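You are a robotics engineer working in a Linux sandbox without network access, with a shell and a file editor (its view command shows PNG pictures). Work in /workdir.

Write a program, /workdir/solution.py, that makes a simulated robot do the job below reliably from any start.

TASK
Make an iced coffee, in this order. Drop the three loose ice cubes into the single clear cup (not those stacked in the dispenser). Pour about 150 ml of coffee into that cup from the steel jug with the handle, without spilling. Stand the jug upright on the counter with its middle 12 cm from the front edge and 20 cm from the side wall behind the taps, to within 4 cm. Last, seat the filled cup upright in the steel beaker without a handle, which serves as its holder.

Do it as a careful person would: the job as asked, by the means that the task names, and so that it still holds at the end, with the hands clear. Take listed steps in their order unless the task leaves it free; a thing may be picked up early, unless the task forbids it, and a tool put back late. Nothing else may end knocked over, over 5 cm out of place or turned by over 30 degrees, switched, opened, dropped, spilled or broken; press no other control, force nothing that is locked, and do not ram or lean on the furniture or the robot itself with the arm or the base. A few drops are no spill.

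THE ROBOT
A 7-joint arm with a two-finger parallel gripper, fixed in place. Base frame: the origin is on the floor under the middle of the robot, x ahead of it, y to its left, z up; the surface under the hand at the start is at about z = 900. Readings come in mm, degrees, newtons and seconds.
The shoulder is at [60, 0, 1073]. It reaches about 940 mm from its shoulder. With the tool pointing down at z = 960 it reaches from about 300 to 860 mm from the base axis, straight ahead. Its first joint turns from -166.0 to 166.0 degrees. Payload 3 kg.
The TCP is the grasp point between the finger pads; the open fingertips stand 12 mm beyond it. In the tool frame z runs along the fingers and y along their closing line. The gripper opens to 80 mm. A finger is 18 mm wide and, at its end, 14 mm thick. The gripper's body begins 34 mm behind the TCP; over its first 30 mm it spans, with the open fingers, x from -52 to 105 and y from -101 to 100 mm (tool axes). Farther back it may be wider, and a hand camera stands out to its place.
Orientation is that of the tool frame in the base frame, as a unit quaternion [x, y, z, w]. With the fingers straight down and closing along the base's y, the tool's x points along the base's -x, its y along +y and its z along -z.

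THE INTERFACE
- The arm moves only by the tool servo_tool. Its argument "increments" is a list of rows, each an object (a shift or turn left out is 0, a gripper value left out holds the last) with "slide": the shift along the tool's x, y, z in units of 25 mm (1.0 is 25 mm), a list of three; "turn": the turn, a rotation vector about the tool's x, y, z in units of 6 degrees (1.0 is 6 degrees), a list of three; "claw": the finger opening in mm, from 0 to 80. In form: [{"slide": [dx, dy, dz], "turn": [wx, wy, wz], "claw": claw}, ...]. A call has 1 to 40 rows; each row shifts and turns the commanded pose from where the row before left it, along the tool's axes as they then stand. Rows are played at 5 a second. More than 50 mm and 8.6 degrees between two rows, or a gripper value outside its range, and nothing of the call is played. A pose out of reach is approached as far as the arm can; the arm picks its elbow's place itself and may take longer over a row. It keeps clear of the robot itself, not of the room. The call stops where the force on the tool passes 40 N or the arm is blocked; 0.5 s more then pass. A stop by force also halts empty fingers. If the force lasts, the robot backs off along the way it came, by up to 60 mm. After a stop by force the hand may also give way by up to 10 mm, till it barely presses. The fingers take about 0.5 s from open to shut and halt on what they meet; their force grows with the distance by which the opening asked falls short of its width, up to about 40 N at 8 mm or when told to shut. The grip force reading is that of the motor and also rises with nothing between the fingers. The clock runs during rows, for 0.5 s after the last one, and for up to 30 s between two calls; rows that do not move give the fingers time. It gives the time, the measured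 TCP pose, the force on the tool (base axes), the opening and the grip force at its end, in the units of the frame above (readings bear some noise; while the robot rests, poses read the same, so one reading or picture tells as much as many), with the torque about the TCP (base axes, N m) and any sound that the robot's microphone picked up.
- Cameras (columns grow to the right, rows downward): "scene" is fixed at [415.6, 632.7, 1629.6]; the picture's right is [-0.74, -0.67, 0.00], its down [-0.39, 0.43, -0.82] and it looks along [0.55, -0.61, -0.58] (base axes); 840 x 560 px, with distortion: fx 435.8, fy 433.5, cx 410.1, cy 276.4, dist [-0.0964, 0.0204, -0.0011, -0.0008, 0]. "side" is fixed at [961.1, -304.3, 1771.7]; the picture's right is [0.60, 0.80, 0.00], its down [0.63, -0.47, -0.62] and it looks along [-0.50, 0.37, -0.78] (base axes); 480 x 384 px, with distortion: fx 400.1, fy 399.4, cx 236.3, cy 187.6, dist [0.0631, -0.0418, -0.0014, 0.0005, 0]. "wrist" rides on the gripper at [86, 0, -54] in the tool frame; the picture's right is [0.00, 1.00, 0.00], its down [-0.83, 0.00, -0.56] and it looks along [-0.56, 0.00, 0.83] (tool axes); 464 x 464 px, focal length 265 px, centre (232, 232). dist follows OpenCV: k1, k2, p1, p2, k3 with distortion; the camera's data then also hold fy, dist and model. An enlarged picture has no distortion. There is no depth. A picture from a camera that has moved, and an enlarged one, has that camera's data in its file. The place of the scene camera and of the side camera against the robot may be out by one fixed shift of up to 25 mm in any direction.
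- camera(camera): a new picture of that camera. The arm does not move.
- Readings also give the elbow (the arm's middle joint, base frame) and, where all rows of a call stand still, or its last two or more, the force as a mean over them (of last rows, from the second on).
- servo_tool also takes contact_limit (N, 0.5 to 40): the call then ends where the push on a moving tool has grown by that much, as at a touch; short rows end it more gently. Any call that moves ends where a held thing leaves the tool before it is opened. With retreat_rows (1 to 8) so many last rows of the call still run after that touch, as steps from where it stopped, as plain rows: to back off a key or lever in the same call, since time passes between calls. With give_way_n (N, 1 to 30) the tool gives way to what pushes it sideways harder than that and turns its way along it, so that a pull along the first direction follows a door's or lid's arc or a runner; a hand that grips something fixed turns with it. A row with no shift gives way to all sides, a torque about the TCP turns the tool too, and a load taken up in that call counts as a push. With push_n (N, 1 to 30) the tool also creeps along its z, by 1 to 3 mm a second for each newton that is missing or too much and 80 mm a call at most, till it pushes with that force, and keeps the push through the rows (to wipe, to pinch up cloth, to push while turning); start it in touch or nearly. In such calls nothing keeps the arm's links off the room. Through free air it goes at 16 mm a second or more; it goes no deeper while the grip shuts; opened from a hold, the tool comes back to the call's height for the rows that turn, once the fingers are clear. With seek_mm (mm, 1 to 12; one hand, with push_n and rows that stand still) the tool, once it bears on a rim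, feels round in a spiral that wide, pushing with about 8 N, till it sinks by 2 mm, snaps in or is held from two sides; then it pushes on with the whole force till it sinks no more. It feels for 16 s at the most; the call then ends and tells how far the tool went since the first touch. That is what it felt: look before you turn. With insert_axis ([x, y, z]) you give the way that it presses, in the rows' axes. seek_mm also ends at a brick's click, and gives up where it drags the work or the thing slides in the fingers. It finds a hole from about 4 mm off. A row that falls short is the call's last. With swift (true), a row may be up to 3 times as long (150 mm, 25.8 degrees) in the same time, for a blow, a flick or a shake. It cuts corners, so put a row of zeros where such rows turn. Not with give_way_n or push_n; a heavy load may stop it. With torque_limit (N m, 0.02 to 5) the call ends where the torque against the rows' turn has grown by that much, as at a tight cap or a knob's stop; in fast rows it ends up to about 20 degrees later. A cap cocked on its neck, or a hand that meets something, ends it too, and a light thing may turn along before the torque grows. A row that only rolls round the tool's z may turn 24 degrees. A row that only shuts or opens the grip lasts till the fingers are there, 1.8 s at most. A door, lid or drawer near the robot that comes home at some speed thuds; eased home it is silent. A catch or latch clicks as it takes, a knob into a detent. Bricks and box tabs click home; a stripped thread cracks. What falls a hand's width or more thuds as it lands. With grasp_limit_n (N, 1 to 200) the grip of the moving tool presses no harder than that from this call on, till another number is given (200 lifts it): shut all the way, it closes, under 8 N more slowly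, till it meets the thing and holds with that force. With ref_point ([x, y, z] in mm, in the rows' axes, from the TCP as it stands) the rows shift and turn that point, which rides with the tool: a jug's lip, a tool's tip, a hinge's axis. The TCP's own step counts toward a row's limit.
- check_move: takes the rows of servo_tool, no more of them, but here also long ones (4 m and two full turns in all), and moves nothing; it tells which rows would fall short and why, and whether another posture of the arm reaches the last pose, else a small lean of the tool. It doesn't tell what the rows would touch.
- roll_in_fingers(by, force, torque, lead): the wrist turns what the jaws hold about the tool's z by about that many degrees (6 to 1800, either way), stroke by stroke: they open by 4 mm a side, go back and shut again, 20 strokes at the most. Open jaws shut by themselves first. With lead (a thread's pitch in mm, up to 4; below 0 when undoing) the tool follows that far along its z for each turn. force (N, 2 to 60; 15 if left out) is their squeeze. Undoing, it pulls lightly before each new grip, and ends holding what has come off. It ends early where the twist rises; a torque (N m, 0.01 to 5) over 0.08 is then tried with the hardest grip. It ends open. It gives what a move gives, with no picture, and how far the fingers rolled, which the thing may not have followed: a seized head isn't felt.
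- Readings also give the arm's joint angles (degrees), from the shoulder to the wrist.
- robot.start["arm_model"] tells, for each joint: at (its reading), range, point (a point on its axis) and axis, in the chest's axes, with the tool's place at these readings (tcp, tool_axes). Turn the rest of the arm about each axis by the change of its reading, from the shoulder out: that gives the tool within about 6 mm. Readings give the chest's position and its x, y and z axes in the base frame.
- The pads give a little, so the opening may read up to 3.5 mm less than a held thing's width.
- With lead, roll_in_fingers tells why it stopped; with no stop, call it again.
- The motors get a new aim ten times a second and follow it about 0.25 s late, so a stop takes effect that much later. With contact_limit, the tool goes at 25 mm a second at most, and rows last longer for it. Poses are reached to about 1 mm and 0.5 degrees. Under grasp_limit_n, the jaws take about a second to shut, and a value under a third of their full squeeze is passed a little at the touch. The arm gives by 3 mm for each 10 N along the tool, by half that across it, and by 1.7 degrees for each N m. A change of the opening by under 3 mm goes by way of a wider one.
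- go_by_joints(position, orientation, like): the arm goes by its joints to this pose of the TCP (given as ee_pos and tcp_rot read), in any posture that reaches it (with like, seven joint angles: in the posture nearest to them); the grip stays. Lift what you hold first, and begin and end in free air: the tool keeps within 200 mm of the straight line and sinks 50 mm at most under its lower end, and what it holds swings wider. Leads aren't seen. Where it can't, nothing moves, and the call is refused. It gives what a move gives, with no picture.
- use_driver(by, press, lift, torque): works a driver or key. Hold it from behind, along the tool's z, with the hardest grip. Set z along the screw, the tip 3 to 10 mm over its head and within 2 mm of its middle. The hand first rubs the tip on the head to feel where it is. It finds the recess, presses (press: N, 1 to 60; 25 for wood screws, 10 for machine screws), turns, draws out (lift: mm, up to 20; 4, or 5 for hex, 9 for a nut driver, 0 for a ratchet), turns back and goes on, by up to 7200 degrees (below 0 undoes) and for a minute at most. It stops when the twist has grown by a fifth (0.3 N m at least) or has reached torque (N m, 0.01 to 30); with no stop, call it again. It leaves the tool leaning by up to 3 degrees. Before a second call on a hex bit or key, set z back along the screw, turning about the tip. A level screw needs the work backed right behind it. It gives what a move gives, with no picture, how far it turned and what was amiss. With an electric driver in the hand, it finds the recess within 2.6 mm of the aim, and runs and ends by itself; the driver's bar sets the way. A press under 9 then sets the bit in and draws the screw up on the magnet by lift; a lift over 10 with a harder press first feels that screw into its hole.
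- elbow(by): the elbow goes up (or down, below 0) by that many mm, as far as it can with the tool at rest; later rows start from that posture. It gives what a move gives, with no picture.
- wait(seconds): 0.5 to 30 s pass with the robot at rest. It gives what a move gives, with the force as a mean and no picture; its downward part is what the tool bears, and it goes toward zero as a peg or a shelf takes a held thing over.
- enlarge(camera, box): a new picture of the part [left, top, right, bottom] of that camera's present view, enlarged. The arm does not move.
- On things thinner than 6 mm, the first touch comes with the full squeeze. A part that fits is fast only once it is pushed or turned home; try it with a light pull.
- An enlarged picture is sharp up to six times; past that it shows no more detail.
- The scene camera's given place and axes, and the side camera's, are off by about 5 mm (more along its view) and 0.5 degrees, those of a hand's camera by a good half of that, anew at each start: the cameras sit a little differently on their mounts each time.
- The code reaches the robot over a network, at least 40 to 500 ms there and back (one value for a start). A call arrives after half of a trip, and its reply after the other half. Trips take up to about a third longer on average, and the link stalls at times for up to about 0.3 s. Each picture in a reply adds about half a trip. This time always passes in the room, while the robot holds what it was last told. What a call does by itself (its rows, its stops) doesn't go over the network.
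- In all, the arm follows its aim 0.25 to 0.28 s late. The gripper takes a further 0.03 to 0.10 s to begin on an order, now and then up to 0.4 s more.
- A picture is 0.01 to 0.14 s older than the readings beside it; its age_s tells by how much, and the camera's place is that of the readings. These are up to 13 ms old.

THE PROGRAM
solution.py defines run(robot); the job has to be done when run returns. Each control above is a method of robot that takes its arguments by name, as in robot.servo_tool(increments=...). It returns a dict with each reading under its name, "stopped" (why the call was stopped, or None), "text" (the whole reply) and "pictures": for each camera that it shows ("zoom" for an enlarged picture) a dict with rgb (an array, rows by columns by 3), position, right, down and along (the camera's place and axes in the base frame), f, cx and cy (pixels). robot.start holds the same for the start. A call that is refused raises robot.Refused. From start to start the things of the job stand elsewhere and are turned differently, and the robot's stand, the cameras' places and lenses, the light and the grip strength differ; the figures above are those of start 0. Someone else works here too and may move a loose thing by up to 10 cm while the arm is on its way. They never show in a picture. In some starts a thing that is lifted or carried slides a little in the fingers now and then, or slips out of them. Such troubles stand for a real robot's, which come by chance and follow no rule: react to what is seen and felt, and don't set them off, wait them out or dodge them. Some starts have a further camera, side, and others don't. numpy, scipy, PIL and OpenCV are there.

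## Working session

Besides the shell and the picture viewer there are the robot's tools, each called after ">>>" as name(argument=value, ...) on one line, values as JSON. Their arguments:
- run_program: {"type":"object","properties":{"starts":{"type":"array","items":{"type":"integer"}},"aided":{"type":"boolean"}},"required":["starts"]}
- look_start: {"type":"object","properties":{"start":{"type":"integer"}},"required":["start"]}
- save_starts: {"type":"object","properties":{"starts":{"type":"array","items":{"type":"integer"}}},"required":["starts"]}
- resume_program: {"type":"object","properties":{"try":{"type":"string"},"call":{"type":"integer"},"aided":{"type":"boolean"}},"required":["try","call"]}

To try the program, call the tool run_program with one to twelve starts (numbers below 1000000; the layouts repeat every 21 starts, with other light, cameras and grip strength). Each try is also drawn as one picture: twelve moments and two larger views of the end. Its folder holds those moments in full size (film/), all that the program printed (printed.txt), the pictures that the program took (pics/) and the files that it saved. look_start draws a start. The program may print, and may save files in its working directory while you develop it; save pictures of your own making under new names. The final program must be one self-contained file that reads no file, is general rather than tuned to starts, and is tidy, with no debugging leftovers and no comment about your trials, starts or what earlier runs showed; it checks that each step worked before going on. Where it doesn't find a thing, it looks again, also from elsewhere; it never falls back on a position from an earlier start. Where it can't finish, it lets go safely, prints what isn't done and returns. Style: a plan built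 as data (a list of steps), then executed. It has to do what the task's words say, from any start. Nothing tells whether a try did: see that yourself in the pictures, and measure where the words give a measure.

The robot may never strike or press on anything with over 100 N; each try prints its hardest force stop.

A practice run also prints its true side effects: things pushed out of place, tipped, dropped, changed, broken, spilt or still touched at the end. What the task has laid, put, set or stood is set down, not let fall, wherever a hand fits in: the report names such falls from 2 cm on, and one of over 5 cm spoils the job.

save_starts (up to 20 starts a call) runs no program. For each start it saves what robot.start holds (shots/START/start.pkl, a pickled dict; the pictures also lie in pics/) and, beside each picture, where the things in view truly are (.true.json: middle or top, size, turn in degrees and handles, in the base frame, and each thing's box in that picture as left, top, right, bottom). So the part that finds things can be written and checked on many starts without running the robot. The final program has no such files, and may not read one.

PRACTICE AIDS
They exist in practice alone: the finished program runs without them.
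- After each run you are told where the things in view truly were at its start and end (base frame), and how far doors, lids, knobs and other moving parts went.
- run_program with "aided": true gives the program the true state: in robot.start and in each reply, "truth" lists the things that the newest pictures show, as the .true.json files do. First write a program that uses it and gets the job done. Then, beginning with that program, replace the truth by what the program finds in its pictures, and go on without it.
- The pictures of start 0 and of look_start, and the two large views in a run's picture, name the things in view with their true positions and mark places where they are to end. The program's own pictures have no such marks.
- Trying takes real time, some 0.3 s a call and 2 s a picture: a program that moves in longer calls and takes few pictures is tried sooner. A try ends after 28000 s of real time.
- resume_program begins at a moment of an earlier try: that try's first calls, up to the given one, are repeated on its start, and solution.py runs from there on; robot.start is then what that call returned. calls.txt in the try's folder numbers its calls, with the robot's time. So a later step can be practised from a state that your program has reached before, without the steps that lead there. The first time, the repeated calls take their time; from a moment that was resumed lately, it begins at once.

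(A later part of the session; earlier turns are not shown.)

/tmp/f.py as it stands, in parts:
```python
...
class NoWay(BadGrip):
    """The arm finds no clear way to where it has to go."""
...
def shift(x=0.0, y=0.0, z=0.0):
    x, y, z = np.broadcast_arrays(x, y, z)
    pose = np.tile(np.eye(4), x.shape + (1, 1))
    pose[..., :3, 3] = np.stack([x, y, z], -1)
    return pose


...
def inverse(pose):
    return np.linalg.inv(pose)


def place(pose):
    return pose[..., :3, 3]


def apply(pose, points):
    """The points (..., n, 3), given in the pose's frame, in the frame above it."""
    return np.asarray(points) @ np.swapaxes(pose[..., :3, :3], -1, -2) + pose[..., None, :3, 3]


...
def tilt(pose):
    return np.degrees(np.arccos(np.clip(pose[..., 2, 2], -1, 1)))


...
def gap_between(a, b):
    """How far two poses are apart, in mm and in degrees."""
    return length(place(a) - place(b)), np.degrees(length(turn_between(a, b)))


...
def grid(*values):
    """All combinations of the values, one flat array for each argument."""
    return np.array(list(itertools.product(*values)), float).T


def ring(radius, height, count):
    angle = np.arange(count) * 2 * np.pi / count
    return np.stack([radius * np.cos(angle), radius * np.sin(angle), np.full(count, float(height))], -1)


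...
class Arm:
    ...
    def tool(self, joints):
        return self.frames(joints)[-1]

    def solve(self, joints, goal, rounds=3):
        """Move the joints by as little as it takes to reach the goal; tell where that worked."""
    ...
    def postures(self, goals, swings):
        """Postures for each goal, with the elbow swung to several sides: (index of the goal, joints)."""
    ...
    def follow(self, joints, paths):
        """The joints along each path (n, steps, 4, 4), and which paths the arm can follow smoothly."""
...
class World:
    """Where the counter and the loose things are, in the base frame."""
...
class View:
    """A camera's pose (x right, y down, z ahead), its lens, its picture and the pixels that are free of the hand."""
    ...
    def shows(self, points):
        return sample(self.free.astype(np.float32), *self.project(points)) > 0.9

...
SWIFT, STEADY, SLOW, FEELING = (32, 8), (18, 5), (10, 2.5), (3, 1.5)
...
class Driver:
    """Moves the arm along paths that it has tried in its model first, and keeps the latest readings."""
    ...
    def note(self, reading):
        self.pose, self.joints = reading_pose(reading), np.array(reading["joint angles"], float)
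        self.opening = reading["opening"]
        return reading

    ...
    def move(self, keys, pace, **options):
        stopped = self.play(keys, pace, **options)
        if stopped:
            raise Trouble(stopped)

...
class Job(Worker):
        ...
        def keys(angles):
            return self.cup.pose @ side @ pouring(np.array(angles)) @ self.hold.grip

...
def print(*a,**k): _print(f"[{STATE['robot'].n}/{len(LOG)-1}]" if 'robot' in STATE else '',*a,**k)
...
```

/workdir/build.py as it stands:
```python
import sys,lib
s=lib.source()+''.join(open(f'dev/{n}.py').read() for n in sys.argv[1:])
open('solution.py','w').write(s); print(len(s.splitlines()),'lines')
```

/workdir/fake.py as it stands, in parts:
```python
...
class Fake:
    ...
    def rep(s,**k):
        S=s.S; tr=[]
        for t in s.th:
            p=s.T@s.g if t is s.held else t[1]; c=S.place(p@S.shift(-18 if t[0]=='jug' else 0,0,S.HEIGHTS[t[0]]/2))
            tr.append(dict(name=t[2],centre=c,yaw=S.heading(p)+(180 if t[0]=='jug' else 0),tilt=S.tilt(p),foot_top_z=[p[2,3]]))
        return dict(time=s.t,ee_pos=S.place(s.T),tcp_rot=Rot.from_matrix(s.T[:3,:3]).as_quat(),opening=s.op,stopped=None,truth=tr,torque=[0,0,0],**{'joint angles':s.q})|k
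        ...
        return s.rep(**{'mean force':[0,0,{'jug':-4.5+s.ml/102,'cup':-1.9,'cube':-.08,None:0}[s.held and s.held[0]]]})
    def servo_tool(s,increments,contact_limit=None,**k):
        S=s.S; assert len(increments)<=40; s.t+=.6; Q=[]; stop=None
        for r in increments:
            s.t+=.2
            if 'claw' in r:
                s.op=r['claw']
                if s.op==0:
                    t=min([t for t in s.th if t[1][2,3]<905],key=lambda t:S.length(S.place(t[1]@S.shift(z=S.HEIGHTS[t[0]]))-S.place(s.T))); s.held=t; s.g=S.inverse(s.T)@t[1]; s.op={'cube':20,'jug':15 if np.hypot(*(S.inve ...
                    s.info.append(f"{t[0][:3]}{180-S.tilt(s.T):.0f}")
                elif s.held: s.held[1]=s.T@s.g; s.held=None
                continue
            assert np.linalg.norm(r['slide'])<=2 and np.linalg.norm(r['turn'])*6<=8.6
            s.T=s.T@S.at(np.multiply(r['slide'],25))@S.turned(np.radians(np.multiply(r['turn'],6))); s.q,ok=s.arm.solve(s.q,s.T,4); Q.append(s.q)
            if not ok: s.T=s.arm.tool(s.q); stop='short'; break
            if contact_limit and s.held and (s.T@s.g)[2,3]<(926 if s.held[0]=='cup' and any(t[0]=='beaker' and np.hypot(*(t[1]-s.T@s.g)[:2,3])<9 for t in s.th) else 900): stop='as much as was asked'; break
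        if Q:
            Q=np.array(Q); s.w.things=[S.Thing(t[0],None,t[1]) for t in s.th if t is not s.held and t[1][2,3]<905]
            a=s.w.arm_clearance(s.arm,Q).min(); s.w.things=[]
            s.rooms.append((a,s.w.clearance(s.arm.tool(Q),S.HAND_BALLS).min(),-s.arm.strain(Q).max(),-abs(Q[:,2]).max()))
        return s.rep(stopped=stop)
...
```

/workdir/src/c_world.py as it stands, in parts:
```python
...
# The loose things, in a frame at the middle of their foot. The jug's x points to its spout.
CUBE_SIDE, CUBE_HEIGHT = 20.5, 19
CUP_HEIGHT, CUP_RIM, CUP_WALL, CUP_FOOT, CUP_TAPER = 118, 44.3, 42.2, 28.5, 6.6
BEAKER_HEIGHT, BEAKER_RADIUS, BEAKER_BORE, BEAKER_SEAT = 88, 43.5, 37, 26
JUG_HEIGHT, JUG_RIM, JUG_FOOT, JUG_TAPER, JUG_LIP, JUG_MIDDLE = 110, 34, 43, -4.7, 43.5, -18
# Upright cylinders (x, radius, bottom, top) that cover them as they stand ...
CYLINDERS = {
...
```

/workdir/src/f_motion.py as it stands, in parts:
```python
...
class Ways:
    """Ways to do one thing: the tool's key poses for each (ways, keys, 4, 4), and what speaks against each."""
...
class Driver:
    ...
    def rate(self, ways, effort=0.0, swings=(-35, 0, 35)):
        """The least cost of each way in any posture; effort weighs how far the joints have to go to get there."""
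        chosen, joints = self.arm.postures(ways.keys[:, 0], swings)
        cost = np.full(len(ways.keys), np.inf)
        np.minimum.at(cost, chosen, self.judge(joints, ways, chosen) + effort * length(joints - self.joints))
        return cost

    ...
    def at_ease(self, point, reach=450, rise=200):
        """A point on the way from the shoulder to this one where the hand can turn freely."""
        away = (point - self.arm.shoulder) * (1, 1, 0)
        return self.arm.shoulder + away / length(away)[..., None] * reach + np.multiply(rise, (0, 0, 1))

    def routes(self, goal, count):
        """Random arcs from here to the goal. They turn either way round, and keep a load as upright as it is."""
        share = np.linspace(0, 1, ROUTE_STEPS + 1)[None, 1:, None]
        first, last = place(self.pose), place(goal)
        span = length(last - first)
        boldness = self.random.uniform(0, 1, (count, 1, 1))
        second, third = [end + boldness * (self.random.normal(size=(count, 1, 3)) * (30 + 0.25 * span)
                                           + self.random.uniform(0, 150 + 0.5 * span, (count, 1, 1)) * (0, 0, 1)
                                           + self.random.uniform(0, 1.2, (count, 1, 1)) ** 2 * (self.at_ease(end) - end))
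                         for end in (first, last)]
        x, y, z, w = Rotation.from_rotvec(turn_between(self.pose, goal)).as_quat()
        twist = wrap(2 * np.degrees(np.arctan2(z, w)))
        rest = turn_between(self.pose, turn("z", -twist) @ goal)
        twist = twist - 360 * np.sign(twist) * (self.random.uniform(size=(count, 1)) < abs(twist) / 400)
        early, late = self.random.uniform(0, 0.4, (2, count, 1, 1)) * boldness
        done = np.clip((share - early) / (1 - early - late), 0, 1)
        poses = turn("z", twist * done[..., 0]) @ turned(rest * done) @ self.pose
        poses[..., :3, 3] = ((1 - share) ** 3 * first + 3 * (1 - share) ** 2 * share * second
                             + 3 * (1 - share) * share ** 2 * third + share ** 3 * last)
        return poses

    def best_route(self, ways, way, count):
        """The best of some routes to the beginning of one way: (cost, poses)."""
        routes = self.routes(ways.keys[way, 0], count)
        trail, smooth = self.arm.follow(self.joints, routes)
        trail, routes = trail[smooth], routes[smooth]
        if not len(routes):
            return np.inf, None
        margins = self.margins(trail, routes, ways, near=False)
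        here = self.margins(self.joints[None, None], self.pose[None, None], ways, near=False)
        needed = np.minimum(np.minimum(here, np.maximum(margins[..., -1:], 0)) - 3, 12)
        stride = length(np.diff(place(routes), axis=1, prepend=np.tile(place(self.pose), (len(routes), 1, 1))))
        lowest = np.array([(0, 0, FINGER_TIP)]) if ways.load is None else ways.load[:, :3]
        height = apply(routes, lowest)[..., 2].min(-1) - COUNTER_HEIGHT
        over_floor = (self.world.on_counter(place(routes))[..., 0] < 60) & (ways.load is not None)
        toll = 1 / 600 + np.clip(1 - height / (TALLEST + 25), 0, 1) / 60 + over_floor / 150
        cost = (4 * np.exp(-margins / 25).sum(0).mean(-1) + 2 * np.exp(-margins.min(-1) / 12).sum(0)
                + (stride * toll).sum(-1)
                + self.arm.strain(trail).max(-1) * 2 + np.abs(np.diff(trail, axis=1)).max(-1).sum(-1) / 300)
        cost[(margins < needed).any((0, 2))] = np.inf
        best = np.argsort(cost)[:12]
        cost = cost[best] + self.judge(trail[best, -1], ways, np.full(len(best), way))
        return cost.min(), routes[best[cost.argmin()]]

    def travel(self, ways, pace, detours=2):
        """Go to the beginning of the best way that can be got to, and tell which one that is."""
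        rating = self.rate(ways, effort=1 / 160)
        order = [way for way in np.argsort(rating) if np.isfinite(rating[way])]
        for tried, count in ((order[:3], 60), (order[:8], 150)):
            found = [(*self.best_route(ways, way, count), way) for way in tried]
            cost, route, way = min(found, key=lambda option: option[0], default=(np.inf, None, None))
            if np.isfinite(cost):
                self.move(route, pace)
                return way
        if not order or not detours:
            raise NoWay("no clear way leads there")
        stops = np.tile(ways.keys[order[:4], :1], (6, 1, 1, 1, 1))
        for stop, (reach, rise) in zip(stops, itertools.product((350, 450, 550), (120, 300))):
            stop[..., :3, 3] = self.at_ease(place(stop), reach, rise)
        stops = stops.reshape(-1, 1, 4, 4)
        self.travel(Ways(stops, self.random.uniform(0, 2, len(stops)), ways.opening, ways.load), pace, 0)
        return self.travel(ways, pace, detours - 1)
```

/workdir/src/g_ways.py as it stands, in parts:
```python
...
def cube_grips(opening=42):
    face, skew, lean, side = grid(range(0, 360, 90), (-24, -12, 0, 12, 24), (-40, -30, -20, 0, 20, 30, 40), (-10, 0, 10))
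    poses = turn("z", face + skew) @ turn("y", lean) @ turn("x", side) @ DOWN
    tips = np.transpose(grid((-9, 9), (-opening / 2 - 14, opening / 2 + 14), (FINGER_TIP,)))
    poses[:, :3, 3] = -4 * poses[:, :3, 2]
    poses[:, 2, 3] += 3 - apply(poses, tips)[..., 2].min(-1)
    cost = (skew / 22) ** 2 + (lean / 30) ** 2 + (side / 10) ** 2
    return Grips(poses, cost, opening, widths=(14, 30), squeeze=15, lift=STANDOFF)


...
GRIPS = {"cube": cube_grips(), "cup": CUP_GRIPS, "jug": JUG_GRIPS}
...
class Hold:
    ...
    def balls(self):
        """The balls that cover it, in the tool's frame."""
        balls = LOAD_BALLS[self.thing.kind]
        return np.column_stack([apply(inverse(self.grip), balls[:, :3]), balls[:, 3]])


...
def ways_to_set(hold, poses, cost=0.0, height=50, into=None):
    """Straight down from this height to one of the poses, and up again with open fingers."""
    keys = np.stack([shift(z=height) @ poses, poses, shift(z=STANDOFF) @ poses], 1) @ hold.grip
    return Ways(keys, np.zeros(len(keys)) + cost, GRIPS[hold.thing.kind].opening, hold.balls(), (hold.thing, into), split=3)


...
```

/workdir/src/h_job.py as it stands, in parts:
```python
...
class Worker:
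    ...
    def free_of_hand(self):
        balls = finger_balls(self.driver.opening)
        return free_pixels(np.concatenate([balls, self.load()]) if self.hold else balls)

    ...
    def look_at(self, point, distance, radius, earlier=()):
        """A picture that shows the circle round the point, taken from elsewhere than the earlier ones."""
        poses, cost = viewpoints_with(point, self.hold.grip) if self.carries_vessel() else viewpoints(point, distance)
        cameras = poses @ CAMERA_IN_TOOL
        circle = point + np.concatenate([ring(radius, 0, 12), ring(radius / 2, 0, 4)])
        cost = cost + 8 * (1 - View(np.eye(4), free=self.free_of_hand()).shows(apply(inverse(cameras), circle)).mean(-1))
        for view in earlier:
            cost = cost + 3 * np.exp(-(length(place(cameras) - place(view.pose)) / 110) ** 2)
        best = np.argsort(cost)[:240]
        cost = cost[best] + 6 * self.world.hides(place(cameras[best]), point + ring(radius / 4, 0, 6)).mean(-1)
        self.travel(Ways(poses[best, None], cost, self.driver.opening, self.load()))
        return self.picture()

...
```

>>> run_program(starts=[16], aided=true)

```text
start 16: the program ran to its end; ended at 16 s after 8 calls; force stops 0; side effects: none; picture: runs/033_start16/film.png
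truly, at the start (base frame, mm): ice cube middle [634.0, 3.0, 909.0], turned 126.0 degrees; plastic cup middle [494.0, 593.0, 959.0], turned -138.0 degrees; ice cube middle [542.0, 178.0, 909.0], turned 178.0 degrees; ice cube middle [519.0, 119.0, 909.0], turned 166.0 degrees; steel milk jug middle [341.0, 305.0, 955.0], turned 0.0 degrees; right counter corner top [523.0, 198.0, 900.0], turned -45.0 degrees; steel beaker middle [742.0, 472.0, 944.0], turned -37.0 degrees
truly, at the end (base frame, mm): ice cube middle [634.0, 3.0, 909.0], turned 126.0 degrees; plastic cup middle [494.0, 593.0, 959.0], turned -138.0 degrees; ice cube middle [542.0, 178.0, 909.0], turned 178.0 degrees; ice cube middle [519.0, 119.0, 909.0], turned 166.0 degrees; steel milk jug middle [341.0, 305.0, 955.0], turned 0.0 degrees; right counter corner top [523.0, 198.0, 900.0], turned -45.0 degrees; steel beaker middle [742.0, 472.0, 944.0], turned -37.0 degrees
truly, parts that move: right pick-up tray slides from 0 (shut) to 135 (open) mm: 0 at the start, 0 to 0 on the way, 0 at the end; americano key slides from 0 (shut) to 2 (open) mm: -0 at the start, -0 to -0 on the way, -0 at the end; lungo key slides from 0 (shut) to 2 (open) mm: -0 at the start, -0 to -0 on the way, -0 at the end; hot water key slides from 0 (shut) to 2 (open) mm: -0 at the start, -0 to -0 on the way, -0 at the end; double key slides from 0 (shut) to 2 (open) mm: -0 at the start, -0 to -0 on the way, -0 at the end; rinse key slides from 0 (shut) to 2 (open) mm: -0 at the start, -0 to -0 on the way, -0 at the end; espresso key slides from 0 (shut) to 2 (open) mm: -0 at the start, -0 to -0 on the way, -0 at the end; stop key slides from 0 (shut) to 2 (open) mm: -0 at the start, -0 to -0 on the way, -0 at the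 end
start [24.2 -9.3  1.7 97.3  0.3 92.  25.9] [ 508.5  219.5 1286.8] 180.0 None
moved [35.7 17.3 13.1 79.  -3.9 84.2 48.6] [ 508.5  469.3 1186.7] 179.9 None
down [ -2.1  31.3  67.4  77.7 -28.7  89.2  62.3] [ 509.4  469.1 1187.2] 179.9 (5.1, [255.2, 65.5, 1327.2], None)
time: 5.1
ee_pos: [509.4, 469.1, 1187.2]
tcp_rot: [0.0, 1.0, 0.0, 0.001]
wrist_force: [0.8, -0.2, 0.1]
torque: [0.03, 0.04, 0.0]
opening: 80.0
grip_force: 0.1
joint angles: [-2.1, 31.3, 67.4, 77.7, -28.7, 89.2, 62.3]
elbow: [255.2, 65.5, 1327.2]
chest position: [-0.1, -0.0, 1073.0]
chest axes: [[1.0
up [28.6 18.  21.8 78.9 -6.6 84.3 50.1] [ 509.   469.5 1186.8] 180.0 (7.0, [195.1, 107.6, 1350.0], None)
time: 7.0
ee_pos: [509.0, 469.5, 1186.8]
tcp_rot: [0.0, 1.0, 0.0, 0.0]
wrist_force: [0.5, 0.7, 0.5]
torque: [0.03, 0.0, 0.01]
opening: 80.0
grip_force: 0.1
joint angles: [28.6, 18.0, 21.8, 78.9, -6.6, 84.3, 50.1]
elbow: [195.1, 107.6, 1350.0]
out of reach, approached as far as the arm can: row 1
che
up [28.6 18.  21.9 78.9 -6.6 84.3 50.1] [ 508.8  469.5 1186.7] 180.0 (7.9, [191.1, 109.6, 1348.7], None)
neutral [[46.3 16.9 -0.  79.   0.  84.1 46.3]]
moved [ 21.  -36.6   5.5 121.1   3.3  95.3  25.7] [ 357.8  169.1 1286.3] 179.9 None
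down [-20.1 -45.   29.3 119.8  20.6 100.6   5.5] [ 357.9  169.7 1287.1] 180.0 (13.2, [-91.4, 99.5, 1346.9], None)
time: 13.2
ee_pos: [357.9, 169.7, 1287.1]
tcp_rot: [0.0, 1.0, 0.0, 0.0]
wrist_force: [-0.4, -0.5, -0.2]
torque: [0.0, -0.02, 0.0]
opening: 80.0
grip_force: 0.1
joint angles: [-20.1, -45.0, 29.3, 119.8, 20.6, 100.6, 5.5]
elbow: [-91.4, 99.5, 1346.9]
chest position: [-0.1, 0.2, 1073.0]
chest axes: [[1
up [  9.1 -37.6  13.1 120.8   8.   96.   20.4] [ 358.1  169.3 1287. ] 180.0 (14.7, [-70.7, -1.8, 1371.8], None)
time: 14.7
ee_pos: [358.1, 169.3, 1287.0]
tcp_rot: [0.0, 1.0, 0.0, 0.0]
wrist_force: [0.7, 0.4, -0.1]
torque: [0.01, 0.0, 0.05]
opening: 80.0
grip_force: 0.1
joint angles: [9.1, -37.6, 13.1, 120.8, 8.0, 96.0, 20.4]
elbow: [-70.7, -1.8, 1371.8]
out of reach, approached as far as the arm can: row 1
ch
up [  9.1 -37.6  13.1 120.8   8.   96.   20.3] [ 358.   169.3 1287. ] 180.0 (15.7, [-72.9, -4.0, 1372.2], None)
neutral [[ 29.6 -36.2  -0.  121.   -0.   95.2  29.6]]
```

```bash
cd /workdir; cat > dev/elbow_test.py <<'E'

def run(robot):
    np.set_printoptions(precision=1, suppress=True)
    d = Driver(robot, World(None))
    def show(t, r=None): print(t, d.joints, place(d.pose), round(float(tilt(d.pose)),1), r and (r['time'], r['stopped']))
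    d.move(shift(0,250,-100) @ d.pose, SWIFT); show('moved'); p0 = d.pose
    for swing in (0, 12, 35, -35):
        like = d.arm.postures(p0[None], (swing,))[1][0]
        dev = gap_between(d.arm.tool(np.linspace(d.joints, like, 9)), p0); print('like', like, dev[0].max().round(1), dev[1].max().round(1))
        r = d.note(robot.go_by_joints(position=place(p0).tolist(), orientation=Rotation.from_matrix(p0[:3,:3]).as_quat().tolist(), like=like.tolist())); show('gone', r)
    print(r['text'][-300:])
    d.move(shift(0,0,-30) @ d.pose, SWIFT); show('moved')
E
python3 build.py elbow_test
```

```text
1530 lines
```

>>> run_program(starts=[16], aided=true)

```text
start 16: the program ran to its end; ended at 11 s after 6 calls; force stops 0; side effects: none; picture: runs/034_start16/film.png
truly, at the start (base frame, mm): ice cube middle [634.0, 3.0, 909.0], turned 126.0 degrees; plastic cup middle [494.0, 593.0, 959.0], turned -138.0 degrees; ice cube middle [542.0, 178.0, 909.0], turned 178.0 degrees; ice cube middle [519.0, 119.0, 909.0], turned 166.0 degrees; steel milk jug middle [341.0, 305.0, 955.0], turned 0.0 degrees; right counter corner top [523.0, 198.0, 900.0], turned -45.0 degrees; steel beaker middle [742.0, 472.0, 944.0], turned -37.0 degrees
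truly, at the end (base frame, mm): ice cube middle [634.0, 3.0, 909.0], turned 126.0 degrees; plastic cup middle [494.0, 593.0, 959.0], turned -138.0 degrees; ice cube middle [542.0, 178.0, 909.0], turned 178.0 degrees; ice cube middle [519.0, 119.0, 909.0], turned 166.0 degrees; steel milk jug middle [341.0, 305.0, 955.0], turned 0.0 degrees; right counter corner top [523.0, 198.0, 900.0], turned -45.0 degrees; steel beaker middle [742.0, 472.0, 944.0], turned -37.0 degrees; right pick-up tray middle [283.0, 462.0, 916.0], slid to 0.0 (shut 0.0, open 135.0); americano key middle [876.0, 616.0, 1254.0], slid to -0.0 (shut 0.0, open 2.0); lungo key middle [855.0, 661.0, 1254.0], slid to -0.0 (shut 0.0, open 2.0); hot water key middle [897.0, 571.0, 1254.0], slid to -0.0 (shut 0.0, open 2.0); double key middle [834.0, 707.0, 1254.0], slid to -0.0 (shut 0.0, open 2.0); espresso key middle [813.0, 752.0, 1254.0], slid to -0.0 (shut 0.0, open 2.0); ristretto key middle [792.0, 797.0, 1254.0], slid to -0.0 (shut 0.0, open 2.0)
truly, parts that move: right pick-up tray slides from 0 (shut) to 135 (open) mm: 0 at the start, 0 to 0 on the way, 0 at the end; americano key slides from 0 (shut) to 2 (open) mm: -0 at the start, -0 to -0 on the way, -0 at the end; lungo key slides from 0 (shut) to 2 (open) mm: -0 at the start, -0 to -0 on the way, -0 at the end; hot water key slides from 0 (shut) to 2 (open) mm: -0 at the start, -0 to -0 on the way, -0 at the end; double key slides from 0 (shut) to 2 (open) mm: -0 at the start, -0 to -0 on the way, -0 at the end; rinse key slides from 0 (shut) to 2 (open) mm: -0 at the start, -0 to -0 on the way, -0 at the end; espresso key slides from 0 (shut) to 2 (open) mm: -0 at the start, -0 to -0 on the way, -0 at the end; stop key slides from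 0 (shut) to 2 (open) mm: -0 at the start, -0 to -0 on the way, -0 at the end
moved [35.7 17.4 13.1 78.7 -3.9 84.4 48.5] [ 509.3  469.3 1187.2] 179.9 None
like [46.3 17.1 -0.  78.7 -0.1 84.3 46.3] 1.3 0.1
gone [45.  17.   1.5 78.8 -0.4 84.2 46.5] [ 509.6  469.  1187.7] 180.0 (4.2, None)
like [ 57.7  17.5 -14.1  78.7   4.1  84.4  43.8] 1.4 0.2
gone [ 55.8  17.3 -11.7  78.7   3.5  84.3  44.2] [ 509.8  469.2 1187.3] 180.0 (5.4, None)
like [ 78.8  21.3 -41.5  78.4  13.9  85.5  38.3] 6.8 0.7
gone [ 79.4  21.6 -42.4  78.3  14.5  85.6  38. ] [ 509.2  470.  1187. ] 179.8 (7.1, None)
like [ 13.6  21.3  41.5  78.4 -14.1  85.6  54.3] 48.8 5.3
gone [ 15.2  21.   39.5  78.2 -13.3  85.6  53.9] [ 509.1  469.5 1187.2] 179.7 (10.3, None)
.0, -0.002, -0.001]
wrist_force: [-0.2, -0.3, 0.0]
torque: [0.0, 0.0, -0.02]
opening: 80.0
grip_force: 0.0
joint angles: [15.2, 21.0, 39.5, 78.2, -13.3, 85.6, 53.9]
elbow: [213.6, 95.3, 1343.8]
chest position: [-0.1, 0.1, 1073.0]
chest axes: [[1.0, 0.0, 0.0001], [0.0, 1.0, 0.0], [-0.0001, 0.0, 1.0]]
moved [ 14.6  20.5  39.1  83.2 -13.   81.   54. ] [ 509.   469.9 1157.7] 179.8 None
```

```bash
cd /workdir; python3 - <<'E'
p='src/f_motion.py'; s=open(p).read()
s=s.replace('''    def best_route(self, ways, way, count):
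        """The best of some routes to the beginning of one way: (cost, poses)."""
        routes = self.routes(ways.keys[way, 0], count)
        trail, smooth = self.arm.follow(self.joints, routes)
        trail, routes = trail[smooth], routes[smooth]
        if not len(routes):
            return np.inf, None
        margins = self.margins(trail, routes, ways, near=False)
        here = self.margins(self.joints[None, None], self.pose[None, None], ways, near=False)
''','''    def best_route(self, joints, ways, way, count):
        """The best of some routes from here, in this posture, to the beginning of one way: (cost, poses, way)."""
        routes = self.routes(ways.keys[way, 0], count)
        trail, smooth = self.arm.follow(joints, routes)
        trail, routes = trail[smooth], routes[smooth]
        if not len(routes):
            return np.inf, None, way
        margins = self.margins(trail, routes, ways, near=False)
        here = self.margins(joints[None, None], self.pose[None, None], ways, near=False)
''')
s=s.replace("return cost.min(), routes[best[cost.argmin()]]\n","return cost.min(), routes[best[cost.argmin()]], way\n")
s=s[:s.index('    def travel(self, ways')]+'''    def find_route(self, joints, ways, order):
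        """A route to one of the first few ways in this order, and which way that is; None if there is none."""
        for tried, count in ((order[:3], 60), (order[:8], 150)):
            cost, route, way = min((self.best_route(joints, ways, way, count) for way in tried), key=itemgetter(0))
            if np.isfinite(cost):
                return route, way
        return None

    def swing_elbow(self, ways, order):
        """With the tool almost at rest, change to a posture from which there is a route. Tells whether it did."""
        for joints in self.arm.postures(self.pose[None], (0, -35, 35))[1]:
            trail = np.linspace(self.joints, joints, 8)[None]
            poses = self.arm.tool(trail)
            safe = gap_between(poses, self.pose)[0].max() < 20 and self.margins(trail, poses, ways, False).min() > 15
            if safe and self.find_route(joints, ways, order):
                orientation = Rotation.from_matrix(self.pose[:3, :3]).as_quat()
                self.note(self.robot.go_by_joints(position=place(self.pose).tolist(),
                                                  orientation=orientation.tolist(), like=joints.tolist()))
                return True
        return False

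    def stop_over(self, ways, order, pace):
        """Go to a place in free air, and turn the hand there as one of the first ways needs it."""
        stops = np.tile(ways.keys[order[:4], :1], (6, 1, 1, 1, 1))
        for stop, (reach, rise) in zip(stops, itertools.product((350, 450, 550), (120, 300))):
            stop[..., :3, 3] = self.at_ease(place(stop), reach, rise)
        stops = stops.reshape(-1, 1, 4, 4)
        self.travel(Ways(stops, self.random.uniform(0, 2, len(stops)), ways.opening, ways.load), pace, 0)

    def travel(self, ways, pace, detours=3):
        """Go to the beginning of the best way that can be got to, and tell which one that is."""
        rating = self.rate(ways, effort=1 / 160)
        order = [way for way in np.argsort(rating) if np.isfinite(rating[way])]
        found = order and self.find_route(self.joints, ways, order)
        if found:
            route, way = found
            self.move(route, pace)
            return way
        if not order or not detours:
            raise NoWay("no clear way leads there")
        if not self.swing_elbow(ways, order):
            self.stop_over(ways, order, pace)
        return self.travel(ways, pace, detours - 1)
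'''
open(p,'w').write(s)
p='fake.py'; s=open(p).read()
s=s.replace("    def servo_tool(s,","""    def go_by_joints(s,position,orientation,like):
        s.q,ok=s.arm.solve(np.array(like)+np.random.normal(size=7),s.T,4); s.t+=2; s.info.append('SWING'); return s.rep()
    def servo_tool(s,""")
open(p,'w').write(s)
E
OMP_NUM_THREADS=1 python3 fake.py 16 16:1 16:2 16:4 16:5 11 > f1.txt 2>&1 & OMP_NUM_THREADS=1 python3 fake.py 17:3 15:3 9:3 16:3 > f2.txt 2>&1; wait; cat f1.txt f2.txt | cut -c1-330; OMP_NUM_THREADS=1 python3 q1.py 9:3 2>&1 | head -6
```

```text
16 t 350 [169/58] cpu 14 pictures 59 rooms [ 23.4  30.7  -0.1 -57.4] cub0 cub0 cub0 jug21 cup25 SWING []
16:1 t 344 [167/58] cpu 14 pictures 59 rooms [ 16.6  19.7  -0.3 -40. ] cub0 cub0 cub0 jug11 cup14 []
16:2 t 353 [169/58] cpu 15 pictures 59 rooms [ 33.3  17.9  -0.2 -32.9] cub20 cub0 cub0 jug5 cup25 []
16:4 t 350 [167/58] cpu 14 pictures 59 rooms [ 16.7  16.1  -0.2 -65.8] cub0 cub0 cub20 jug21 cup25 []
16:5 t 365 [175/65] cpu 18 pictures 66 rooms [ 23.9  23.   -0.1 -57. ] cub0 cub0 cub20 jug5 ['[147/51] seat the cup in the beaker: no clear way leads there', '[151/53] seat the cup in the beaker: no clear way leads there', '[155/55] seat the cup in the beaker: no clear way leads there']
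11 t 349 [168/58] cpu 14 pictures 59 rooms [ 24.9  23.   -0.1 -52.9] cub0 cub0 cub20 SWING jug30 cup7 []
17:3 t 399 [190/65] cpu 18 pictures 66 rooms [ 19.6  18.3  -0.3 -83.7] cub0 SWING cub0 SWING cub0 cup45 jug11 cup14 []
15:3 t 380 [171/58] cpu 18 pictures 59 rooms [  20.3    7.2   -0.8 -110.7] cub0 cub0 SWING SWING SWING cub31 jug11 cup14 []
9:3 t 120 [76/31] cpu 15 pictures 32 rooms [ 39.1  27.1  -0.7 -79.1] cub0 cub20 ['[62/24] drop ice cube 3 into the cup: no clear way leads there', '[64/25] drop ice cube 3 into the cup: no clear way leads there', '[66/26] drop ice cube 3 into the cup: no clear way leads there']
16:3 t 368 [175/65] cpu 17 pictures 66 rooms [ 39.8   9.5  -0.1 -47.5] cub0 cub0 cub20 jug21 ['[147/51] seat the cup in the beaker: no clear way leads there', '[151/53] seat the cup in the beaker: no clear way leads there', '[155/55] seat the cup in the beaker: no clear way leads there']
[62/24] drop ice cube 3 into the cup: no clear way leads there
beaker [578. 503.   0.] [ 630. -541.  900.] 116
jug [217. 533.   0.] [ 396. -265.  900.] -15
cup [547. 624.   0.] [ 694. -434.  900.] -43
cube [263. 153.   0.] [ 160. -566.  900.] 73
17 0.0 0.0 0.0 1.0 take 4.8 stand 0.0 pour inf
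```

```bash
cd /workdir; python3 build.py; awk 'length>120{print FILENAME": "FNR": "length}' src/*.py; python3 -m pyflakes solution.py 2>&1 | head; python3 - <<'E'
import ast,re,collections
s=open('solution.py').read(); t=ast.parse(s)
names=set()
for n in ast.walk(t):
    if isinstance(n,(ast.FunctionDef,ast.ClassDef)): names.add(n.name)
    if isinstance(n,ast.Name) and isinstance(n.ctx,ast.Store): names.add(n.id)
    if isinstance(n,ast.alias): names.add(n.asname or n.name)
    if isinstance(n,ast.Attribute) and isinstance(n.ctx,ast.Store): names.add(n.attr)
    if isinstance(n,ast.arg): names.add(n.arg)
print([n for n in sorted(names) if len(re.findall(r'\b'+n+r'\b',s))<2])
E
```

```text
1543 lines
src/f_motion.py: 131: 121
src/g_ways.py: 24: 121
src/g_ways.py: 114: 124
src/h_job.py: 50: 121
python3.13: No module named pyflakes
['BEAKER_BORE', 'BEAKER_RADIUS', 'CUBE_SIDE', 'CUP_FOOT', 'JUG_FOOT', '__post_init__', 'run']
```

```bash
cd /workdir; python3 - <<'E'
def rep(p,a,b):
    s=open(p).read(); assert a in s,a; open(p,'w').write(s.replace(a,b))
rep('src/c_world.py','''CUBE_SIDE, CUBE_HEIGHT = 20.5, 19
CUP_HEIGHT, CUP_RIM, CUP_WALL, CUP_FOOT, CUP_TAPER = 118, 44.3, 42.2, 28.5, 6.6
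BEAKER_HEIGHT, BEAKER_RADIUS, BEAKER_BORE, BEAKER_SEAT = 88, 43.5, 37, 26
JUG_HEIGHT, JUG_RIM, JUG_FOOT, JUG_TAPER, JUG_LIP, JUG_MIDDLE = 110, 34, 43, -4.7, 43.5, -18
''','''CUBE_HEIGHT = 19
CUP_HEIGHT, CUP_RIM, CUP_WALL, CUP_TAPER = 118, 44.3, 42.2, 6.6
BEAKER_HEIGHT, BEAKER_SEAT = 88, 26
JUG_HEIGHT, JUG_RIM, JUG_TAPER, JUG_LIP, JUG_MIDDLE = 110, 34, -4.7, 43.5, -18
''')
rep('src/f_motion.py','''        second, third = [end + boldness * (self.random.normal(size=(count, 1, 3)) * (30 + 0.25 * span)
                                           + self.random.uniform(0, 150 + 0.5 * span, (count, 1, 1)) * (0, 0, 1)
                                           + self.random.uniform(0, 1.2, (count, 1, 1)) ** 2 * (self.at_ease(end) - end))
                         for end in (first, last)]
''','''
        def bend(end):
            aside = self.random.normal(size=(count, 1, 3)) * (30 + 0.25 * span)
            up = self.random.uniform(0, 150 + 0.5 * span, (count, 1, 1)) * (0, 0, 1)
            inward = self.random.uniform(0, 1.2, (count, 1, 1)) ** 2 * (self.at_ease(end) - end)
            return end + boldness * (aside + up + inward)

        second, third = bend(first), bend(last)
''')
rep('src/g_ways.py','''    face, skew, lean, side = grid(range(0, 360, 90), (-24, -12, 0, 12, 24), (-40, -30, -20, 0, 20, 30, 40), (-10, 0, 10))
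''','''    face, skew, lean, side = grid(range(0, 360, 90), range(-24, 25, 12), (-40, -30, -20, 0, 20, 30, 40), (-10, 0, 10))
''')
rep('src/g_ways.py','''    return Ways(keys, np.zeros(len(keys)) + cost, GRIPS[hold.thing.kind].opening, hold.balls(), (hold.thing, into), split=3)
''','''    opening = GRIPS[hold.thing.kind].opening
    return Ways(keys, np.zeros(len(keys)) + cost, opening, hold.balls(), touches=(hold.thing, into), split=3)
''')
rep('src/h_job.py','''        circle = point + np.concatenate([ring(radius, 0, 12), ring(radius / 2, 0, 4)])
        cost = cost + 8 * (1 - View(np.eye(4), free=self.free_of_hand()).shows(apply(inverse(cameras), circle)).mean(-1))
''','''        area = apply(inverse(cameras), point + np.concatenate([ring(radius, 0, 12), ring(radius / 2, 0, 4)]))
        cost = cost + 8 * (1 - View(np.eye(4), free=self.free_of_hand()).shows(area).mean(-1))
''')
E
awk 'length>120{print FILENAME": "FNR": "length}' src/*.py; OMP_NUM_THREADS=1 python3 fake.py 16; python3 build.py log
```

```text
16 t 350 [169/58] cpu 15 pictures 59 rooms [ 23.6  30.7  -0.1 -57.4] cub0 cub0 cub0 jug21 cup25 SWING []
1598 lines
```

>>> run_program(starts=[16,11,37,32], aided=true)

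```text
start 16: the program ran to its end; ended at 411 s after 169 calls; force stops 0; side effects: none; picture: runs/035_start16/film.png
truly, at the start (base frame, mm): ice cube middle [634.0, 3.0, 909.0], turned 126.0 degrees; plastic cup middle [494.0, 593.0, 959.0], turned -138.0 degrees; ice cube middle [542.0, 178.0, 909.0], turned 178.0 degrees; ice cube middle [519.0, 119.0, 909.0], turned 166.0 degrees; steel milk jug middle [341.0, 305.0, 955.0], turned 0.0 degrees; right counter corner top [523.0, 198.0, 900.0], turned -45.0 degrees; steel beaker middle [742.0, 472.0, 944.0], turned -37.0 degrees
truly, at the end (base frame, mm): ice cube middle [725.0, 469.0, 986.0], turned 106.0 degrees; plastic cup middle [741.0, 472.0, 989.0], turned -106.0 degrees; ice cube middle [746.0, 488.0, 986.0], turned -163.0 degrees; ice cube middle [753.0, 465.0, 985.0], turned 9.0 degrees; steel milk jug middle [567.0, 98.0, 955.0], turned 150.0 degrees; right counter corner top [523.0, 198.0, 900.0], turned -45.0 degrees; steel beaker middle [741.0, 473.0, 944.0], turned -37.0 degrees
truly, parts that move: right pick-up tray slides from 0 (shut) to 135 (open) mm: 0 at the start, 0 to 0 on the way, 0 at the end; americano key slides from 0 (shut) to 2 (open) mm: -0 at the start, -0 to -0 on the way, -0 at the end; hot water key slides from 0 (shut) to 2 (open) mm: -0 at the start, -0 to -0 on the way, -0 at the end; lungo key slides from 0 (shut) to 2 (open) mm: -0 at the start, -0 to -0 on the way, -0 at the end; rinse key slides from 0 (shut) to 2 (open) mm: -0 at the start, -0 to -0 on the way, -0 at the end; double key slides from 0 (shut) to 2 (open) mm: -0 at the start, -0 to -0 on the way, -0 at the end; stop key slides from 0 (shut) to 2 (open) mm: -0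 at the start, -0 to -0 on the way, -0 at the end; espresso key slides from 0 (shut) to 2 (open) mm: -0 at the start, -0 to -0 on the way, -0 at the end
[21/9] done: find the counter
[21/9] done: find the things
[40/16] done: drop ice cube 1 into the cup
[59/23] done: drop ice cube 2 into the cup
[78/30] done: drop ice cube 3 into the cup
[134/46] 149 ml are poured
[134/46] done: pour the coffee
[144/49] done: stand the jug at its place
[167/57] done: seat the cup in the beaker
[169/58] done: see that the jug is still at its place
[169/58] cpu 33 pictures 59

start 11: the program ran to its end; ended at 427 s after 168 calls; force stops 0; side effects: none; picture: runs/035_start11/film.png
truly, at the start (base frame, mm): ice cube middle [492.0, -128.0, 909.0], turned -77.0 degrees; plastic cup middle [759.0, 292.0, 959.0], turned 173.0 degrees; ice cube middle [550.0, -123.0, 909.0], turned -21.0 degrees; ice cube middle [474.0, -192.0, 909.0], turned 120.0 degrees; steel milk jug middle [562.0, 126.0, 955.0], turned -176.0 degrees; right counter corner top [510.0, -80.0, 900.0], turned -90.0 degrees; steel beaker middle [829.0, 68.0, 944.0], turned 83.0 degrees; right pick-up tray middle [527.0, 276.0, 916.0], slid to 0.0 (shut 0.0, open 135.0); middle pick-up tray middle [527.0, 479.0, 916.0], slid to 0.0 (shut 0.0, open 135.0)
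truly, at the end (base frame, mm): ice cube middle [826.0, 57.0, 982.0], turned 159.0 degrees; plastic cup middle [829.0, 71.0, 982.0], turned 108.0 degrees; ice cube middle [844.0, 78.0, 982.0], turned 108.0 degrees; ice cube middle [812.0, 79.0, 981.0], turned 49.0 degrees; steel milk jug middle [467.0, -192.0, 955.0], turned -147.0 degrees; right counter corner top [510.0, -80.0, 900.0], turned -90.0 degrees; steel beaker middle [829.0, 71.0, 944.0], turned 82.0 degrees
truly, parts that move: right pick-up tray slides from 0 (shut) to 135 (open) mm: 0 at the start, 0 to 0 on the way, 0 at the end; middle pick-up tray slides from 0 (shut) to 135 (open) mm: 0 at the start, 0 to 0 on the way, 0 at the end
[21/9] done: find the counter
[21/9] done: find the things
[40/16] done: drop ice cube 1 into the cup
[59/23] done: drop ice cube 2 into the cup
[78/30] done: drop ice cube 3 into the cup
[134/46] 154 ml are poured
[134/46] done: pour the coffee
[144/49] done: stand the jug at its place
[166/57] done: seat the cup in the beaker
[168/58] done: see that the jug is still at its place
[168/58] cpu 31 pictures 59

start 37: the program ran to its end; ended at 411 s after 168 calls; force stops 0; side effects: none; picture: runs/035_start37/film.png
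truly, at the start (base frame, mm): ice cube middle [634.0, 3.0, 909.0], turned 126.0 degrees; plastic cup middle [494.0, 593.0, 959.0], turned -138.0 degrees; ice cube middle [542.0, 178.0, 909.0], turned 178.0 degrees; ice cube middle [519.0, 119.0, 909.0], turned 166.0 degrees; steel milk jug middle [341.0, 305.0, 955.0], turned 0.0 degrees; right counter corner top [523.0, 198.0, 900.0], turned -45.0 degrees; steel beaker middle [742.0, 472.0, 944.0], turned -37.0 degrees
truly, at the end (base frame, mm): ice cube middle [733.0, 456.0, 982.0], turned 163.0 degrees; plastic cup middle [741.0, 470.0, 982.0], turned -116.0 degrees; ice cube middle [749.0, 484.0, 982.0], turned -178.0 degrees; ice cube middle [759.0, 459.0, 980.0], turned -65.0 degrees; steel milk jug middle [568.0, 98.0, 955.0], turned 136.0 degrees; right counter corner top [523.0, 198.0, 900.0], turned -45.0 degrees; steel beaker middle [741.0, 470.0, 944.0], turned -38.0 degrees
truly, parts that move: right pick-up tray slides from 0 (shut) to 135 (open) mm: 0 at the start, 0 to 0 on the way, 0 at the end; hot water key slides from 0 (shut) to 2 (open) mm: -0 at the start, -0 to -0 on the way, -0 at the end; americano key slides from 0 (shut) to 2 (open) mm: -0 at the start, -0 to -0 on the way, -0 at the end; rinse key slides from 0 (shut) to 2 (open) mm: -0 at the start, -0 to -0 on the way, -0 at the end; lungo key slides from 0 (shut) to 2 (open) mm: -0 at the start, -0 to -0 on the way, -0 at the end; stop key slides from 0 (shut) to 2 (open) mm: -0 at the start, -0 to -0 on the way, -0 at the end; double key slides from 0 (shut) to 2 (open) mm: -0 at the start, -0 to -0 on the way, -0 at the end; espresso key slides from 0 (shut) to 2 (open) mm: -0 at the start, -0 to -0 on the way, -0 at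 the end
[21/9] done: find the counter
[21/9] done: find the things
[40/16] done: drop ice cube 1 into the cup
[59/23] done: drop ice cube 2 into the cup
[78/30] done: drop ice cube 3 into the cup
[134/46] 161 ml are poured
[134/46] done: pour the coffee
[144/49] done: stand the jug at its place
[166/57] done: seat the cup in the beaker
[168/58] done: see that the jug is still at its place
[168/58] cpu 31 pictures 59

start 32: the program ran to its end; ended at 410 s after 167 calls; force stops 0; side effects: none; picture: runs/035_start32/film.png
truly, at the start (base frame, mm): ice cube middle [492.0, -128.0, 909.0], turned -77.0 degrees; plastic cup middle [759.0, 292.0, 959.0], turned 173.0 degrees; ice cube middle [550.0, -123.0, 909.0], turned -21.0 degrees; ice cube middle [474.0, -192.0, 909.0], turned 120.0 degrees; steel milk jug middle [562.0, 126.0, 955.0], turned -176.0 degrees; right counter corner top [510.0, -80.0, 900.0], turned -90.0 degrees; steel beaker middle [829.0, 68.0, 944.0], turned 83.0 degrees; americano menu tile middle [100.0, -540.0, 1347.0], slid to -0.0 (shut 0.0, open 2.0); iced coffee menu tile middle [100.0, -540.0, 1306.0], slid to -0.0 (shut 0.0, open 2.0); espresso menu tile middle [100.0, -540.0, 1388.0], slid to -0.0 (shut 0.0, open 2.0); iced latte menu tile middle [100.0, -540.0, 1265.0], slid to -0.0 (shut 0.0, open 2.0); soda menu tile middle [100.0, -540.0, 1224.0], slid to -0.0 (shut 0.0, open 2.0)
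truly, at the end (base frame, mm): ice cube middle [838.0, 81.0, 980.0], turned 56.0 degrees; plastic cup middle [826.0, 70.0, 982.0], turned 107.0 degrees; ice cube middle [829.0, 57.0, 980.0], turned 148.0 degrees; ice cube middle [806.0, 75.0, 978.0], turned -53.0 degrees; steel milk jug middle [458.0, -198.0, 955.0], turned -135.0 degrees; right counter corner top [510.0, -80.0, 900.0], turned -90.0 degrees; steel beaker middle [826.0, 70.0, 944.0], turned 81.0 degrees; right pick-up tray middle [527.0, 276.0, 916.0], slid to 0.0 (shut 0.0, open 135.0)
truly, parts that move: americano menu tile slides from 0 (shut) to 2 (open) mm: -0 at the start, -0 to -0 on the way, -0 at the end; iced coffee menu tile slides from 0 (shut) to 2 (open) mm: -0 at the start, -0 to -0 on the way, -0 at the end; espresso menu tile slides from 0 (shut) to 2 (open) mm: -0 at the start, -0 to -0 on the way, -0 at the end; iced latte menu tile slides from 0 (shut) to 2 (open) mm: -0 at the start, -0 to -0 on the way, -0 at the end; soda menu tile slides from 0 (shut) to 2 (open) mm: -0 at the start, -0 to -0 on the way, -0 at the end; right pick-up tray slides from 0 (shut) to 135 (open) mm: 0 at the start, 0 to 0 on the way, 0 at the end; hot water key slides from 0 (shut) to 2 (open) mm: -0 at the start, -0 to -0 on the way, -0 at the end; americano key slides from 0 (shut) to 2 (open) mm: -0 at the start, -0 to -0 on the way, -0 at the end
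[21/9] done: find the counter
[21/9] done: find the things
[40/16] done: drop ice cube 1 into the cup
[59/23] done: drop ice cube 2 into the cup
[78/30] done: drop ice cube 3 into the cup
[133/46] 149 ml are poured
[133/46] done: pour the coffee
[143/49] done: stand the jug at its place
[165/57] done: seat the cup in the beaker
[167/58] done: see that the jug is still at its place
[167/58] cpu 31 pictures 59
```

```bash
cd /workdir; python3 build.py; cp solution.py v/solution_a.py; grep -n "truth\|pickle\|open(" solution.py
```

```text
1548 lines
```

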